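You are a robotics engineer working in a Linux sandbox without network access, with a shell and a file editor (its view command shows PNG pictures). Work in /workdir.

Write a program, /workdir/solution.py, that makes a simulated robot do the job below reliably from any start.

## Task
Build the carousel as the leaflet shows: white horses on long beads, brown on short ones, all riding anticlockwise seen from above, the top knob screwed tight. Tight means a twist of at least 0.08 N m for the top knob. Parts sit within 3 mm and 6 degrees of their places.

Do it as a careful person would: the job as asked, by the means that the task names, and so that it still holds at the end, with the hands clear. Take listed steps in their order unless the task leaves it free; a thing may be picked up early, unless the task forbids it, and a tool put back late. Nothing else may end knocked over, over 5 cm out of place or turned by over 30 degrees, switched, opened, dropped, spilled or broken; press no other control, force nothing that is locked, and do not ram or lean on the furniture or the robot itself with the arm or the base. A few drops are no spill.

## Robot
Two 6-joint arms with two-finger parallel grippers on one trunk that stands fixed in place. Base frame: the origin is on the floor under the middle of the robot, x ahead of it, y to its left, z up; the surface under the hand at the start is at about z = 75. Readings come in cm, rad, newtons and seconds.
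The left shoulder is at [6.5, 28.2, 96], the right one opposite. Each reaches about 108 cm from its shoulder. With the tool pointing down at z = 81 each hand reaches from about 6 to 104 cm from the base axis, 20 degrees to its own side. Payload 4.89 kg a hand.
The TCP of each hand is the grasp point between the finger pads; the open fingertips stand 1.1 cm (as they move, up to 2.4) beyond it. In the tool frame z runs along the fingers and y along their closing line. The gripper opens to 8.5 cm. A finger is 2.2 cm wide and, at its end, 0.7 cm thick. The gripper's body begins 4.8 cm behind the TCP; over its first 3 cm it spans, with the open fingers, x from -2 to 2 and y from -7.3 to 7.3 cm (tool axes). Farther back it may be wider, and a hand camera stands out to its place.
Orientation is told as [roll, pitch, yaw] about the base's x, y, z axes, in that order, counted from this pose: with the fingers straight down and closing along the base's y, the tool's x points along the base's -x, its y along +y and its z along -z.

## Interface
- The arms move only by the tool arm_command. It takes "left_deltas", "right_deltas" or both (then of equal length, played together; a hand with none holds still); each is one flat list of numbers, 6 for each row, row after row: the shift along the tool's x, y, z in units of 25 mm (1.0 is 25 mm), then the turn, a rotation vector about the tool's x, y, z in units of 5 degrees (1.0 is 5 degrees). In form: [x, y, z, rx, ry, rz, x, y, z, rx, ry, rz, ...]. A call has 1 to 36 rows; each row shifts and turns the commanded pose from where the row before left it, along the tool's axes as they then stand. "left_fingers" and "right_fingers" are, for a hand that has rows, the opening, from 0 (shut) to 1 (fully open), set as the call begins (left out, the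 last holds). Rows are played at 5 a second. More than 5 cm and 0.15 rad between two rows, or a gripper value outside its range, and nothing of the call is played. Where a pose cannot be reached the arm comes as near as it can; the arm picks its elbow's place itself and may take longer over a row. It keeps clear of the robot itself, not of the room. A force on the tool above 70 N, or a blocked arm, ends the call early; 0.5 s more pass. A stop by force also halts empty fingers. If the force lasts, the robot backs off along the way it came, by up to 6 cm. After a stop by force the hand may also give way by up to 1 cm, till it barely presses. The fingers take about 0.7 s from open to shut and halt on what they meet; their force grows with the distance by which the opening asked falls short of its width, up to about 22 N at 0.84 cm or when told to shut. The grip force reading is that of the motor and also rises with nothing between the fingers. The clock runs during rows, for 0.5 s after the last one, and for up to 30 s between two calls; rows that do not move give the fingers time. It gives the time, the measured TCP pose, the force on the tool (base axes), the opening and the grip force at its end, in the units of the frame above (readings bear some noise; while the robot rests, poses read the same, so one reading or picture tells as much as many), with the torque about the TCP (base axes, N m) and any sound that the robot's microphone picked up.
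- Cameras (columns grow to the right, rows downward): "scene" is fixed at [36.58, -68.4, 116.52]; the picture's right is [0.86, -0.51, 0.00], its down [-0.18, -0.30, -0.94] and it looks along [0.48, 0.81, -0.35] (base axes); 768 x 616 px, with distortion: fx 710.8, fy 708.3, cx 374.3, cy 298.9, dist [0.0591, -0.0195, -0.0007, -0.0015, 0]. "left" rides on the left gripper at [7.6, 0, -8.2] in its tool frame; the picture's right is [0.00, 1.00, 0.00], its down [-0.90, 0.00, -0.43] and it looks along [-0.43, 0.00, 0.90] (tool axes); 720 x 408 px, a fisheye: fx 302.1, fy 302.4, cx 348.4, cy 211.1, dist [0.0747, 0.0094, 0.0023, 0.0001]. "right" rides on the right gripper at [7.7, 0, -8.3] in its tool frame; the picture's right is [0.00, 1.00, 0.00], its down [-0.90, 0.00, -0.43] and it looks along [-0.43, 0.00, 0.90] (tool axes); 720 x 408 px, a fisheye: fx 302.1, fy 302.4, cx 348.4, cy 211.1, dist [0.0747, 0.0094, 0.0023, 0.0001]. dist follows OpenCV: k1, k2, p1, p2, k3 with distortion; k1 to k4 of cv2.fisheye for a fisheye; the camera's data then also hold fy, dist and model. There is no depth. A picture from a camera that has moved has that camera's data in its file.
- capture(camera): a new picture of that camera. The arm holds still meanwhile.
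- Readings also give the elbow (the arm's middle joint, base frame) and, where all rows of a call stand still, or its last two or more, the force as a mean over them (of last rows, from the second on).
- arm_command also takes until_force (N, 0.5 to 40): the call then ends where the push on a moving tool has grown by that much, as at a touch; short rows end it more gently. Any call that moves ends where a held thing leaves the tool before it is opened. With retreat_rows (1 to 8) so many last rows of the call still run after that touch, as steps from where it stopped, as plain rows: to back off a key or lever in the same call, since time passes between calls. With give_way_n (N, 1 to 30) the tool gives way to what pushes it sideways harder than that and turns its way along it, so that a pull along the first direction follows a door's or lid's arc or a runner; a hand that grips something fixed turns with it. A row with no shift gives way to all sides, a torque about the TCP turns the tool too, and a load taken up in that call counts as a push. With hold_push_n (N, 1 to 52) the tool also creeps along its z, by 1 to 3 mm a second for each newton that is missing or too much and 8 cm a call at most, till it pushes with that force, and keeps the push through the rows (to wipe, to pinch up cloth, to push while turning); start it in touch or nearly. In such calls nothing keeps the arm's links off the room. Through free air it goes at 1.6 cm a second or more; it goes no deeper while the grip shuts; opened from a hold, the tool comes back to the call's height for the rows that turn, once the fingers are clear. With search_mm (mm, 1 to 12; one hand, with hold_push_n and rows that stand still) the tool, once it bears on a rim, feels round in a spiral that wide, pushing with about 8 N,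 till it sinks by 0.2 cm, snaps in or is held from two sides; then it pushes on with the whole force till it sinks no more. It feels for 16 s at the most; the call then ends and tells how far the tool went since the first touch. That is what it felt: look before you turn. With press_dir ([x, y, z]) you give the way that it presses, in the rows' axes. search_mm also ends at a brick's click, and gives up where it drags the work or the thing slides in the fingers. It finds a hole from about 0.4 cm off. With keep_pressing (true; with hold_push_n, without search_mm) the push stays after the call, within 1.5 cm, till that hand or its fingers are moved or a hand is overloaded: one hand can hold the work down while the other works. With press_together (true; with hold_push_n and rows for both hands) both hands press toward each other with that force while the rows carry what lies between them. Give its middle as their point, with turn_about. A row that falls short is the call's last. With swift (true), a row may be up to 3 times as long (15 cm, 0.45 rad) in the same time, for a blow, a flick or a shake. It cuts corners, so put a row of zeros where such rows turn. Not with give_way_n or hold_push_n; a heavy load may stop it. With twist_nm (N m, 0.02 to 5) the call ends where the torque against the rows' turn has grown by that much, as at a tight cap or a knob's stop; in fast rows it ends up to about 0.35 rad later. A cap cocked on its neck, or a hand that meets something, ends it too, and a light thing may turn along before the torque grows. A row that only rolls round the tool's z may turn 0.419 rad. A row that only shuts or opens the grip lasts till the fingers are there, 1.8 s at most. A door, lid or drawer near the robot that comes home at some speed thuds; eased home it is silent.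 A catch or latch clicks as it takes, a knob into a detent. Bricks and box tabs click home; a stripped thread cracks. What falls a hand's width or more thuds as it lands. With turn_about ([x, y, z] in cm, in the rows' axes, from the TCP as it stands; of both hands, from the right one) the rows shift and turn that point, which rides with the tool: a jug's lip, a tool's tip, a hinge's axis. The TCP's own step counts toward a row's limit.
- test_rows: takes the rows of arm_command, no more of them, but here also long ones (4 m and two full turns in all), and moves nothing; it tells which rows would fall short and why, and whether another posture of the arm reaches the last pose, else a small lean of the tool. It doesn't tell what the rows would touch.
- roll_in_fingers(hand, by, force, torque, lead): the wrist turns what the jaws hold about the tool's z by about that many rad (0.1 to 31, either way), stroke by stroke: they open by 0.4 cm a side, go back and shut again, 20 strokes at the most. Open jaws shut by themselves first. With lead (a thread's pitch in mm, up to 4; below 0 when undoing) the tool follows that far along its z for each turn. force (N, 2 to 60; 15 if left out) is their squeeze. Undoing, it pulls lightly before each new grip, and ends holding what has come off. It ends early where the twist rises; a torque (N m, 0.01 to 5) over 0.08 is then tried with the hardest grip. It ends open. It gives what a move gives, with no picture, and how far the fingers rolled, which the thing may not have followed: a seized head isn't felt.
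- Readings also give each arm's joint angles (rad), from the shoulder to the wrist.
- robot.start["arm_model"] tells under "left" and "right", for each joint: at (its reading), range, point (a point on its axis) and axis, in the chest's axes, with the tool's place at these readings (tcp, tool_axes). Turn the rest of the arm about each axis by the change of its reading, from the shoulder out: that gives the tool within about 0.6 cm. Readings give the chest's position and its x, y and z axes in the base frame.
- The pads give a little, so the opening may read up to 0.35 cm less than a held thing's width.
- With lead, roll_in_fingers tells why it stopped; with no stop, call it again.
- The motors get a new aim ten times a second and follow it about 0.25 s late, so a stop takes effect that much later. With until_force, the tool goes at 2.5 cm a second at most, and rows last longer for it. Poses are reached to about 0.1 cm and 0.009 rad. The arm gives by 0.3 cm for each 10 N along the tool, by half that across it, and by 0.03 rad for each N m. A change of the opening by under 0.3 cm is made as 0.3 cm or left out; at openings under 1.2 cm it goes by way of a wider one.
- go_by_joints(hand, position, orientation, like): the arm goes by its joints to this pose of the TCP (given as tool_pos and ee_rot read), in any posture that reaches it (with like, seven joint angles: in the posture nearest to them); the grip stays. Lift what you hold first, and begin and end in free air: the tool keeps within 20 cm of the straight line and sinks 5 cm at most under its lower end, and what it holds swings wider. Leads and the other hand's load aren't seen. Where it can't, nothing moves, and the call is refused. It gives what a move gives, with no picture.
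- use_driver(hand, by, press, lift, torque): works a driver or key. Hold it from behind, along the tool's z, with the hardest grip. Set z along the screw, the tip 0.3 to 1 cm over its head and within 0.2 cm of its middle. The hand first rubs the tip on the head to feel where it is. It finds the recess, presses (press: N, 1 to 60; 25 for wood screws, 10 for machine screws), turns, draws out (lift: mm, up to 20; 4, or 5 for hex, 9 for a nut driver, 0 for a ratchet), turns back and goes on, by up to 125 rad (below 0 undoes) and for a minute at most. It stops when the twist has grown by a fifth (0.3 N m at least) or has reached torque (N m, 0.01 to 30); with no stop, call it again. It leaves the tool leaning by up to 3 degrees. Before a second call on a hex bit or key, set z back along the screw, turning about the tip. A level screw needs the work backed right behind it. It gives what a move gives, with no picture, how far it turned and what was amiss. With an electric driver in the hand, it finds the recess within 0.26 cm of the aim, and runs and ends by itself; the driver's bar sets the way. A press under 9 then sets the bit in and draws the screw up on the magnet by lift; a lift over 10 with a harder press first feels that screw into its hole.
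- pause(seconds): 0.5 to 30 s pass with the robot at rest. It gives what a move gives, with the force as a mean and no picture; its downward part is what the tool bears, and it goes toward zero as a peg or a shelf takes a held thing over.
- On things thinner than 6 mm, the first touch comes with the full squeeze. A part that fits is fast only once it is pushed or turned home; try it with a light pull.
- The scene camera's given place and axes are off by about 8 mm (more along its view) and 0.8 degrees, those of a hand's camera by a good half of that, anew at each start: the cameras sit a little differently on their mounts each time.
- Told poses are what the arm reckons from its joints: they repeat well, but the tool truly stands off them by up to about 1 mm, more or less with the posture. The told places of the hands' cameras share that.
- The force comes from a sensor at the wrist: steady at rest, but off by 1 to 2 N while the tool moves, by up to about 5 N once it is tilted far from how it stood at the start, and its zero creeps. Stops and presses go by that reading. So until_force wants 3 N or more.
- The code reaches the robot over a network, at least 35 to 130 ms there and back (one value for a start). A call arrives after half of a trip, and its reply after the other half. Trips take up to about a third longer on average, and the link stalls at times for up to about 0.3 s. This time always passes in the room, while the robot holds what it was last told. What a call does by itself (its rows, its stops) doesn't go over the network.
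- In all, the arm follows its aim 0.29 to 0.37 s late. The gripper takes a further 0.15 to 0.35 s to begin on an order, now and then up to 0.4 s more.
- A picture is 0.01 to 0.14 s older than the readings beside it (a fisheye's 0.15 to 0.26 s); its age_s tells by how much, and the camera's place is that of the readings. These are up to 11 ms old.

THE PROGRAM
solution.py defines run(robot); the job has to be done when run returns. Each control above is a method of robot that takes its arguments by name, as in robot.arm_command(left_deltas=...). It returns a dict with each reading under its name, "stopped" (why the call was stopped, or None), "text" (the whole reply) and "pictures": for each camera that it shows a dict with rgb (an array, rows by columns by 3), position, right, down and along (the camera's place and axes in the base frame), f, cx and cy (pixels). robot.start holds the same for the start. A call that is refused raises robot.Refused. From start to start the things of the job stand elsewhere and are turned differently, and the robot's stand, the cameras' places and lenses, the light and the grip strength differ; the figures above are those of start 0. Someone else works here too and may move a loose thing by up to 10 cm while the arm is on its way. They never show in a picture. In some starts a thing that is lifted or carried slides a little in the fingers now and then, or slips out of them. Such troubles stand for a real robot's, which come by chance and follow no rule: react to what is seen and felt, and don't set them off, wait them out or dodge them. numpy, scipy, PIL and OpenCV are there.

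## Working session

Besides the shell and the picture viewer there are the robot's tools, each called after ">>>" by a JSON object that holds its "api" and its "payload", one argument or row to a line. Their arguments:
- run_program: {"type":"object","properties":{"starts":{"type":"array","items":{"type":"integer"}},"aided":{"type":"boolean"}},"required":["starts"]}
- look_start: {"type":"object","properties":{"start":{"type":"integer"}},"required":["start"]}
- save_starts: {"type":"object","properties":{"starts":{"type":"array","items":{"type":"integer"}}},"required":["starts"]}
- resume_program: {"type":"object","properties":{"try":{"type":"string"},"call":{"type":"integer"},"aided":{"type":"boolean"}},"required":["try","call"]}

Start 0 reads:
clock: 0.0
left_tool_pos: [55.66, 30.44, 109.74]
left_ee_rot: [0.0, -0.002, 0.0]
left_force: [0.0, 0.0, 0.0]
left_torque: [0.0, 0.0, 0.0]
left_grip_width: 8.51
left_finger_force: 0.2
left_joint angles: [-0.038, 0.005, 0.0, 1.682, 1.688, 1.571, -0.038]
left_elbow: [6.31, 41.3, 138.48]
right_tool_pos: [55.5, -7.69, 101.41]
right_ee_rot: [0.0, 0.0, 0.002]
right_force: [0.0, 0.0, 0.0]
right_torque: [0.0, 0.0, 0.0]
right_grip_width: 8.51
right_finger_force: 0.1
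right_joint angles: [0.382, 0.267, 0.0, 1.597, 1.864, 1.571, 0.38]
right_elbow: [16.19, -37.19, 137.0]
chest position: [0.02, -0.01, 96.01]
chest axes: [[1.0, 0.0, 0.0], [0.0, 1.0, 0.0], [0.0, 0.0, 1.0]]
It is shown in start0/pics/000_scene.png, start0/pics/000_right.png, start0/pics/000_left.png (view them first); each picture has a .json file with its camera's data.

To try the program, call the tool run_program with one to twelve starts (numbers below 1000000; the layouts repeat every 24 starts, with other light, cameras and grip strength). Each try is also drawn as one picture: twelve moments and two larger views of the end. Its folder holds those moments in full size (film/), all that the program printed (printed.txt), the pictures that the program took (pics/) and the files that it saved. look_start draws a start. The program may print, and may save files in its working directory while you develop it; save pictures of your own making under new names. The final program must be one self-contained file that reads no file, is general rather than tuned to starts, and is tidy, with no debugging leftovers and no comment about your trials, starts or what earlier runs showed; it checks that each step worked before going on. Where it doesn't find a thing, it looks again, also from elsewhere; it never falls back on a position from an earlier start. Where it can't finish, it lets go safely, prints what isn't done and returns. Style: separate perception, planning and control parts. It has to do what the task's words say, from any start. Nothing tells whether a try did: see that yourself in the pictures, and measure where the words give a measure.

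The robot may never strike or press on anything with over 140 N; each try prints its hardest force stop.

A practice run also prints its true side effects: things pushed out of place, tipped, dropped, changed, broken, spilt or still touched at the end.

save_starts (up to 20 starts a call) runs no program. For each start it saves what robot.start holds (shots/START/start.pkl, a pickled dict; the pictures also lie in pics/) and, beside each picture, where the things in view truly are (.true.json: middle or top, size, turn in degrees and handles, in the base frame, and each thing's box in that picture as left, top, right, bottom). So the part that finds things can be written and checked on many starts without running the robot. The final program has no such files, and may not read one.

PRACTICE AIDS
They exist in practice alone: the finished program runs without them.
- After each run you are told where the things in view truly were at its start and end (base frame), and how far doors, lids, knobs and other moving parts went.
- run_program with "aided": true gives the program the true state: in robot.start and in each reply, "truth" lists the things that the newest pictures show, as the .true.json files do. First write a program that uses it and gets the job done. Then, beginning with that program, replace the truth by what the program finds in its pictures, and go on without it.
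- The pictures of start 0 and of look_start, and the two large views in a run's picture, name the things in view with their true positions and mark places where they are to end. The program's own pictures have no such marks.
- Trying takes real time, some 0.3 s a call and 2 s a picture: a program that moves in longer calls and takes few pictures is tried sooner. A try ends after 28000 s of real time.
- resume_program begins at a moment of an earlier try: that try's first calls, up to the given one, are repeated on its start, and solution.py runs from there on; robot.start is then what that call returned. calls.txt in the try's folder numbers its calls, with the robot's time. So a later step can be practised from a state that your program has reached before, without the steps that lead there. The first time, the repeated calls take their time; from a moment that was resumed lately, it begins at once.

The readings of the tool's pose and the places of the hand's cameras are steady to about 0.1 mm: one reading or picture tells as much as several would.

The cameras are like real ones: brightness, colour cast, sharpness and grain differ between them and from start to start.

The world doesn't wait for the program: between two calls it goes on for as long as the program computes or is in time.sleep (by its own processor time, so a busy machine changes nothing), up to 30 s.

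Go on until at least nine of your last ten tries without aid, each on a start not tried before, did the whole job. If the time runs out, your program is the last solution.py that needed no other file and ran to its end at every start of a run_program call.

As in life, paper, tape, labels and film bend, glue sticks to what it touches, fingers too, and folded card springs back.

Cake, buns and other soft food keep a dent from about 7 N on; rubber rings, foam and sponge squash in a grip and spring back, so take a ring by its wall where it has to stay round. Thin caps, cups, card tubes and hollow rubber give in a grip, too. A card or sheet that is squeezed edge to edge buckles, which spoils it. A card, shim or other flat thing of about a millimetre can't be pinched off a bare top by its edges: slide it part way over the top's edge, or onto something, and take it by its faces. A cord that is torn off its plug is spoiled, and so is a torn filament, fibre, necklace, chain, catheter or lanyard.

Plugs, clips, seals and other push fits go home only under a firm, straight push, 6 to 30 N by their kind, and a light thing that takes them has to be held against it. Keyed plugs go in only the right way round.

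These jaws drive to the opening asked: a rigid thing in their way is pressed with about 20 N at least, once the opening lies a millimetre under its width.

```bash
cd /workdir; ls -laR . | head -50; for f in start0/pics/*.json; do echo $f; cat $f; echo; done; nproc; free -g; python3 -V; python3 -c "import cv2, scipy, numpy; print(cv2.__version__, scipy.__version__, numpy.__version__)"; pip list 2>/dev/null
```

```text
.:
total 16
drwxr-xr-x  4 agent agent 4096 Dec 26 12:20 .
drwxr-xr-x 22 root  root  4096 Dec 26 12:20 ..
drwxr-xr-x  2 agent agent 4096 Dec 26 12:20 pics
drwxr-xr-x  3 agent agent 4096 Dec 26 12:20 start0

./pics:
total 8
drwxr-xr-x 2 agent agent 4096 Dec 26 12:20 .
drwxr-xr-x 4 agent agent 4096 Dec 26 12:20 ..

./start0:
total 12
drwxr-xr-x 3 agent agent 4096 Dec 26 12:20 .
drwxr-xr-x 4 agent agent 4096 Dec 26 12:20 ..
drwxr-xr-x 2 agent agent 4096 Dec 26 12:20 pics

./start0/pics:
total 1520
drwxr-xr-x 2 agent agent   4096 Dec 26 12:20 .
drwxr-xr-x 3 agent agent   4096 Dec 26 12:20 ..
-rw-r--r-- 1 agent agent    265 Jan  1  1970 000_left.json
-rw-r--r-- 1 agent agent 397530 Jan  1  1970 000_left.png
-rw-r--r-- 1 agent agent    263 Jan  1  1970 000_right.json
-rw-r--r-- 1 agent agent 484028 Jan  1  1970 000_right.png
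-rw-r--r-- 1 agent agent    276 Jan  1  1970 000_scene.json
-rw-r--r-- 1 agent agent 644188 Jan  1  1970 000_scene.png
start0/pics/000_left.json
{"position": [48.09, 30.44, 117.89], "right": [-0.001, 1.0, -0.0004], "down": [0.9028, 0.001, 0.4301], "along": [0.4301, -0.0, -0.9028], "f": 302.1, "cx": 348.4, "cy": 211.1, "fy": 302.4, "dist": [0.0747, 0.0094, 0.0023, 0.0001], "model": "fisheye", "age_s": 0.169}
start0/pics/000_right.json
{"position": [47.78, -7.72, 109.8], "right": [-0.0016, 1.0, -0.0007], "down": [0.9033, 0.0017, 0.429], "along": [0.429, 0.0, -0.9033], "f": 302.1, "cx": 348.4, "cy": 211.1, "fy": 302.4, "dist": [0.0747, 0.0094, 0.0023, 0.0001], "model": "fisheye", "age_s": 0.234}
start0/pics/000_scene.json
{"position": [36.58, -68.4, 116.52], "right": [0.8616, -0.5076, 0.0], "down": [-0.1754, -0.2977, -0.9384], "along": [0.4763, 0.8085, -0.3456], "f": 710.8, "cx": 374.3, "cy": 298.9, "fy": 708.3, "dist": [0.0591, -0.0195, -0.0007, -0.0015, 0], "model": "radial", "age_s": 0.098}
2
               total        used        free      shared  buff/cache   available
Mem:               3           0           3           0           0           3
Swap:              0           0           0
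Python 3.13.15
4.12.0 1.16.1 2.3.5
```

View /workdir/start0/pics/000_scene.png

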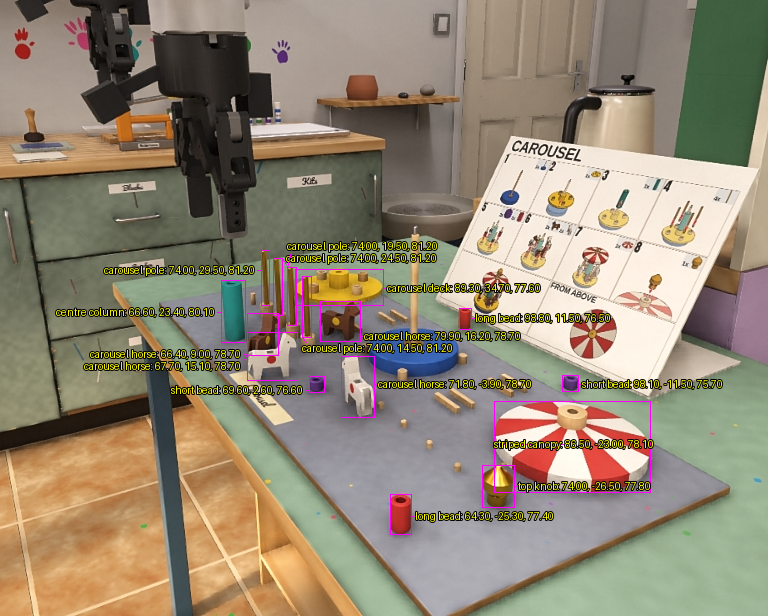

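View /workdir/start0/pics/000_right.png

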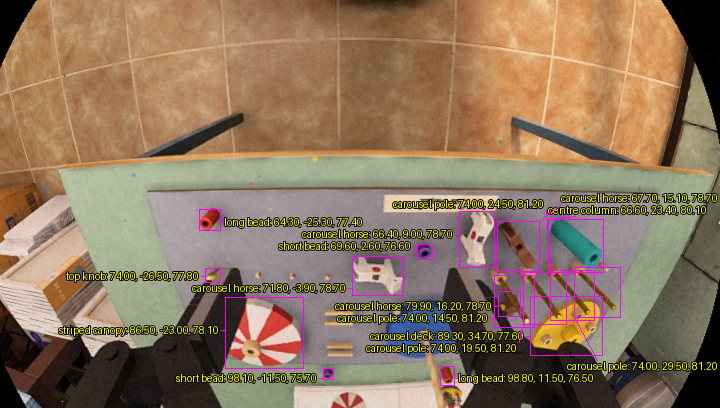

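View /workdir/start0/pics/000_left.png

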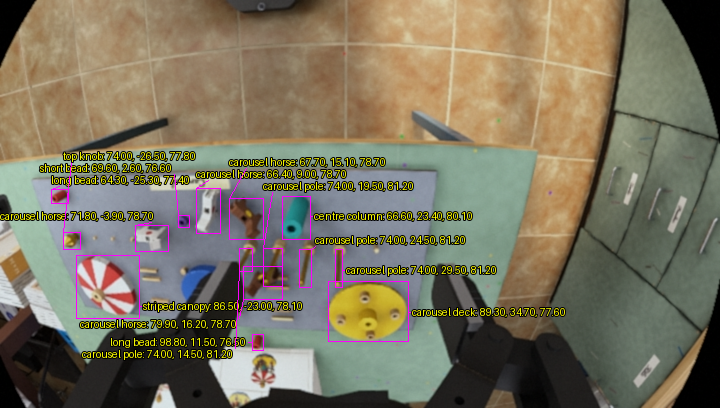

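>>> {"api": "save_starts", "payload": {
  "starts": [0,1,2,3,4,5,6,7,8,9,10,11,12,13,14,15,16,17,18,19]
}}

```text
shots/0: start.pkl, pics/000_scene.true.json, pics/000_right.true.json, pics/000_left.true.json
shots/1: start.pkl, pics/000_scene.true.json, pics/000_right.true.json, pics/000_left.true.json
shots/2: start.pkl, pics/000_scene.true.json, pics/000_right.true.json, pics/000_left.true.json
shots/3: start.pkl, pics/000_scene.true.json, pics/000_right.true.json, pics/000_left.true.json
shots/4: start.pkl, pics/000_scene.true.json, pics/000_right.true.json, pics/000_left.true.json
shots/5: start.pkl, pics/000_scene.true.json, pics/000_right.true.json, pics/000_left.true.json
shots/6: start.pkl, pics/000_scene.true.json, pics/000_right.true.json, pics/000_left.true.json
shots/7: start.pkl, pics/000_scene.true.json, pics/000_right.true.json, pics/000_left.true.json
shots/8: start.pkl, pics/000_scene.true.json, pics/000_right.true.json, pics/000_left.true.json
shots/9: start.pkl, pics/000_scene.true.json, pics/000_right.true.json, pics/000_left.true.json
shots/10: start.pkl, pics/000_scene.true.json, pics/000_right.true.json, pics/000_left.true.json
shots/11: start.pkl, pics/000_scene.true.json, pics/000_right.true.json, pics/000_left.true.json
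shots/12: start.pkl, pics/000_scene.true.json, pics/000_right.true.json, pics/000_left.true.json
shots/13: start.pkl, pics/000_scene.true.json, pics/000_right.true.json, pics/000_left.true.json
shots/14: start.pkl, pics/000_scene.true.json, pics/000_right.true.json, pics/000_left.true.json
shots/15: start.pkl, pics/000_scene.true.json, pics/000_right.true.json, pics/000_left.true.json
shots/16: start.pkl, pics/000_scene.true.json, pics/000_right.true.json, pics/000_left.true.json
shots/17: start.pkl, pics/000_scene.true.json, pics/000_right.true.json, pics/000_left.true.json
shots/18: start.pkl, pics/000_scene.true.json, pics/000_right.true.json, pics/000_left.true.json
shots/19: start.pkl, pics/000_scene.true.json, pics/000_right.true.json, pics/000_left.true.json
```

>>> {"api": "save_starts", "payload": {
  "starts": [20,21,22,23]
}}

```text
shots/20: start.pkl, pics/000_scene.true.json, pics/000_right.true.json, pics/000_left.true.json
shots/21: start.pkl, pics/000_scene.true.json, pics/000_right.true.json, pics/000_left.true.json
shots/22: start.pkl, pics/000_scene.true.json, pics/000_right.true.json, pics/000_left.true.json
shots/23: start.pkl, pics/000_scene.true.json, pics/000_right.true.json, pics/000_left.true.json
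```

```bash
cd /workdir; ls -R shots/0; cat shots/0/pics/000_scene.true.json; python3 -c "
import pickle
d=pickle.load(open('shots/0/start.pkl','rb'))
for k,v in d.items():
    if k=='pictures':
        for c,p in v.items(): print(c,{a:(b if a!='rgb' else b.shape) for a,b in p.items()})
    else: print(k,repr(v))
"
```

```text
shots/0:
pics
start.pkl

shots/0/pics:
000_left.json
000_left.png
000_left.true.json
000_right.json
000_right.png
000_right.true.json
000_scene.json
000_scene.png
000_scene.true.json
{"time_s": 0.0, "things": [{"name": "carousel deck", "centre": [89.3, 34.7, 77.6], "size": [15.0, 15.0, 3.4], "yaw": 143.0, "tilt": 0, "foot_top_z": [75.9, 79.3], "box": [295, 269, 383, 305]}, {"name": "centre column", "centre": [66.6, 23.4, 80.1], "size": [2.8, 2.8, 8.4], "yaw": -167.0, "tilt": 0, "foot_top_z": [75.9, 84.3], "box": [221, 280, 245, 342]}, {"name": "striped canopy", "centre": [86.5, -23.0, 78.1], "size": [15.4, 15.4, 4.4], "yaw": -90.0, "tilt": 0, "foot_top_z": [75.9, 80.2], "box": [494, 401, 650, 492]}, {"name": "carousel pole", "centre": [74.0, 29.5, 81.2], "size": [0.8, 0.8, 10.6], "yaw": -90.0, "tilt": 0, "foot_top_z": [75.9, 86.5], "box": [261, 250, 269, 305]}, {"name": "long bead", "centre": [98.8, 11.5, 76.5], "size": [1.8, 1.8, 3.0], "yaw": 108.0, "tilt": 0, "foot_top_z": [75.0, 78.0], "box": [459, 308, 471, 329]}, {"name": "carousel horse", "centre": [71.8, -3.9, 78.7], "size": [6.1, 1.5, 5.6], "yaw": 84.0, "tilt": 0, "foot_top_z": [75.9, 81.5], "box": [341, 356, 374, 417]}, {"name": "carousel pole", "centre": [74.0, 24.5, 81.2], "size": [0.8, 0.8, 10.6], "yaw": -90.0, "tilt": 0, "foot_top_z": [75.9, 86.5], "box": [273, 258, 282, 315]}, {"name": "short bead", "centre": [98.1, -11.5, 75.7], "size": [1.8, 1.8, 1.4], "yaw": -91.0, "tilt": 0, "foot_top_z":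 [75.0, 76.4], "box": [562, 375, 578, 391]}, {"name": "carousel horse", "centre": [79.9, 16.2, 78.7], "size": [6.1, 1.5, 5.6], "yaw": -61.0, "tilt": 0, "foot_top_z": [75.9, 81.5], "box": [320, 301, 360, 341]}, {"name": "carousel pole", "centre": [74.0, 19.5, 81.2], "size": [0.8, 0.8, 10.6], "yaw": -90.0, "tilt": 0, "foot_top_z": [75.9, 86.5], "box": [287, 267, 296, 325]}, {"name": "long bead", "centre": [64.3, -25.3, 77.4], "size": [1.8, 1.8, 3.0], "yaw": 178.0, "tilt": 0, "foot_top_z": [75.9, 78.9], "box": [390, 494, 411, 534]}, {"name": "carousel horse", "centre": [66.4, 9.0, 78.7], "size": [6.1, 1.5, 5.6], "yaw": -15.0, "tilt": 0, "foot_top_z": [75.9, 81.5], "box": [247, 332, 297, 380]}, {"name": "carousel pole", "centre": [74.0, 14.5, 81.2], "size": [0.8, 0.8, 10.6], "yaw": -90.0, "tilt": 0, "foot_top_z": [75.9, 86.5], "box": [302, 276, 311, 337]}, {"name": "short bead", "centre": [69.6, 2.6, 76.6], "size": [1.8, 1.8, 1.4], "yaw": -30.0, "tilt": 0, "foot_top_z": [75.9, 77.3], "box": [309, 376, 324, 392]}, {"name": "carousel horse", "centre": [67.7, 15.1, 78.7], "size": [6.1, 1.5, 5.6], "yaw": 40.0, "tilt": 0, "foot_top_z": [75.9, 81.5], "box": [247, 313, 278, 355]}, {"name": "top knob", "centre": [74.0, -26.5, 77.8], "size": [2.8, 2.8, 3.8], "yaw": -90.0, "tilt": 0, "foot_top_z": [75.9, 79.7], "box": [482, 465, 514, 507]}]}stopped None
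text 'clock: 0.0\nleft_tool_pos: [55.66, 30.44, 109.74]\nleft_ee_rot: [0.0, -0.002, 0.0]\nleft_force: [0.0, 0.0, 0.0]\nleft_torque: [0.0, 0.0, 0.0]\nleft_grip_width: 8.51\nleft_finger_force: 0.2\nleft_joint angles: [-0.038, 0.005, 0.0, 1.682, 1.688, 1.571, -0.038]\nleft_elbow: [6.31, 41.3, 138.48]\nright_tool_pos: [55.5, -7.69, 101.41]\nright_ee_rot: [0.0, 0.0, 0.002]\nright_force: [0.0, 0.0, 0.0]\nright_torque: [0.0, 0.0, 0.0]\nright_grip_width: 8.51\nright_finger_force: 0.1\nright_joint angles: [0.382, 0.267, 0.0, 1.597, 1.864, 1.571, 0.38]\nright_elbow: [16.19, -37.19, 137.0]\nchest position: [0.02, -0.01, 96.01]\nchest axes: [[1.0, 0.0, 0.0], [0.0, 1.0, 0.0], [0.0, 0.0, 1.0]]'
clock 0.0
left_tool_pos [55.66, 30.44, 109.74]
left_ee_rot [0.0, -0.002, 0.0]
left_force [0.0, 0.0, 0.0]
left_torque [0.0, 0.0, 0.0]
left_grip_width 8.51
left_finger_force 0.2
left_joint angles [-0.038, 0.005, 0.0, 1.682, 1.688, 1.571, -0.038]
left_elbow [6.31, 41.3, 138.48]
right_tool_pos [55.5, -7.69, 101.41]
right_ee_rot [0.0, 0.0, 0.002]
right_force [0.0, 0.0, 0.0]
right_torque [0.0, 0.0, 0.0]
right_grip_width 8.51
right_finger_force 0.1
right_joint angles [0.382, 0.267, 0.0, 1.597, 1.864, 1.571, 0.38]
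right_elbow [16.19, -37.19, 137.0]
chest position [0.02, -0.01, 96.01]
chest axes [[1.0, 0.0, 0.0], [0.0, 1.0, 0.0], [0.0, 0.0, 1.0]]
scene {'position': array([ 36.58, -68.4 , 116.52]), 'right': array([ 0.8616, -0.5076,  0.    ]), 'down': array([-0.1754, -0.2977, -0.9384]), 'along': array([ 0.4763,  0.8085, -0.3456]), 'f': 710.8, 'cx': 374.3, 'cy': 298.9, 'fy': 708.3, 'dist': array([ 0.0591, -0.0195, -0.0007, -0.0015,  0.    ]), 'model': 'radial', 'age_s': 0.098, 'rgb': (616, 768, 3)}
right {'position': array([ 47.78,  -7.72, 109.8 ]), 'right': array([-1.6e-03,  1.0e+00, -7.0e-04]), 'down': array([0.9033, 0.0017, 0.429 ]), 'along': array([ 0.429 ,  0.    , -0.9033]), 'f': 302.1, 'cx': 348.4, 'cy': 211.1, 'fy': 302.4, 'dist': array([0.0747, 0.0094, 0.0023, 0.0001]), 'model': 'fisheye', 'age_s': 0.234, 'rgb': (408, 720, 3)}
left {'position': array([ 48.09,  30.44, 117.89]), 'right': array([-1.e-03,  1.e+00, -4.e-04]), 'down': array([0.9028, 0.001 , 0.4301]), 'along': array([ 0.4301, -0.    , -0.9028]), 'f': 302.1, 'cx': 348.4, 'cy': 211.1, 'fy': 302.4, 'dist': array([0.0747, 0.0094, 0.0023, 0.0001]), 'model': 'fisheye', 'age_s': 0.169, 'rgb': (408, 720, 3)}
arm_model {'left': {'at': [-0.0377, 0.00541, 0.0, 1.68215, 1.68861, 1.57062, -0.0377], 'range': [[-2.96706, 2.96706], [-1.65806, 1.95477], [0.0, 0.0], [0.03491, 2.86234], [-1.15192, 4.76475], [-2.96706, 2.96706], [-3.05433, 3.05433]], 'point': [[6.0, 42.0, 0.0], [6.52, 28.21, 0.0], [6.52, 28.21, 0.0], [6.26, 41.31, 42.5], [45.16, 42.78, 37.93], [45.64, 30.09, 37.93], [55.65, 30.46, 27.94]], 'axis': [[0.0, 0.0, -1.0], [-0.0378, 0.9993, 0.0], [0.0, 0.0, 0.0], [-0.0378, 0.9993, 0.0], [0.0378, -0.9993, 0.0], [0.9993, 0.0378, 0.0009], [-0.0009, 0.0001, 1.0]], 'slides': [False, False, False, False, False, False, False], 'tcp':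 [55.66, 30.46, 13.73], 'tool_axes': [[-1.0, -0.0001, -0.0009], [-0.0001, 1.0, -0.0001], [0.0009, -0.0001, -1.0]]}, 'right': {'at': [0.38223, 0.26721, 0.0, 1.59767, 1.86471, 1.57132, 0.38135], 'range': [[-2.96706, 2.96706], [-1.65806, 1.95477], [0.0, 0.0], [0.03491, 2.86234], [-1.15192, 4.76475], [-2.96706, 2.96706], [-3.05433, 3.05433]], 'point': [[6.0, -42.0, 0.0], [0.85, -29.2, 0.0], [0.85, -29.2, 0.0], [16.15, -37.17, 40.99], [50.96, -23.17, 29.63], [46.22, -11.39, 29.63], [55.5, -7.66, 19.63]], 'axis': [[0.0, 0.0, 1.0], [-0.373, 0.9278, 0.0], [0.0, 0.0, 0.0], [-0.373, 0.9278, 0.0], [0.373, -0.9278, 0.0], [-0.9278, -0.373, 0.0002], [-0.0001, -0.0005, -1.0]], 'slides': [False, False, False, False, False, False, False], 'tcp': [55.5, -7.67, 5.42], 'tool_axes': [[-1.0, -0.0009, 0.0001], [-0.0009, 1.0, -0.0005], [-0.0001, -0.0005, -1.0]]}}
```

```bash
cd /workdir; mkdir -p v; python3 -c "
import cv2, numpy as np
im=cv2.imread('shots/0/pics/000_scene.png')
c=im[120:410,425:768]
cv2.imwrite('v/leaf.png',cv2.resize(c,None,fx=4,fy=4,interpolation=cv2.INTER_CUBIC))
c=im[220:560,190:690]
cv2.imwrite('v/parts.png',cv2.resize(c,None,fx=3,fy=3,interpolation=cv2.INTER_CUBIC))
for k in range(2):
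    ims=[cv2.resize(cv2.imread(f'shots/{i}/pics/000_scene.png'),(512,410),interpolation=cv2.INTER_AREA) for i in range(12*k,12*k+12)]
    cv2.imwrite(f'v/all{k}.png',np.vstack([np.hstack(ims[r*4:r*4+4]) for r in range(3)]))
"
```

```text
(no output)
```

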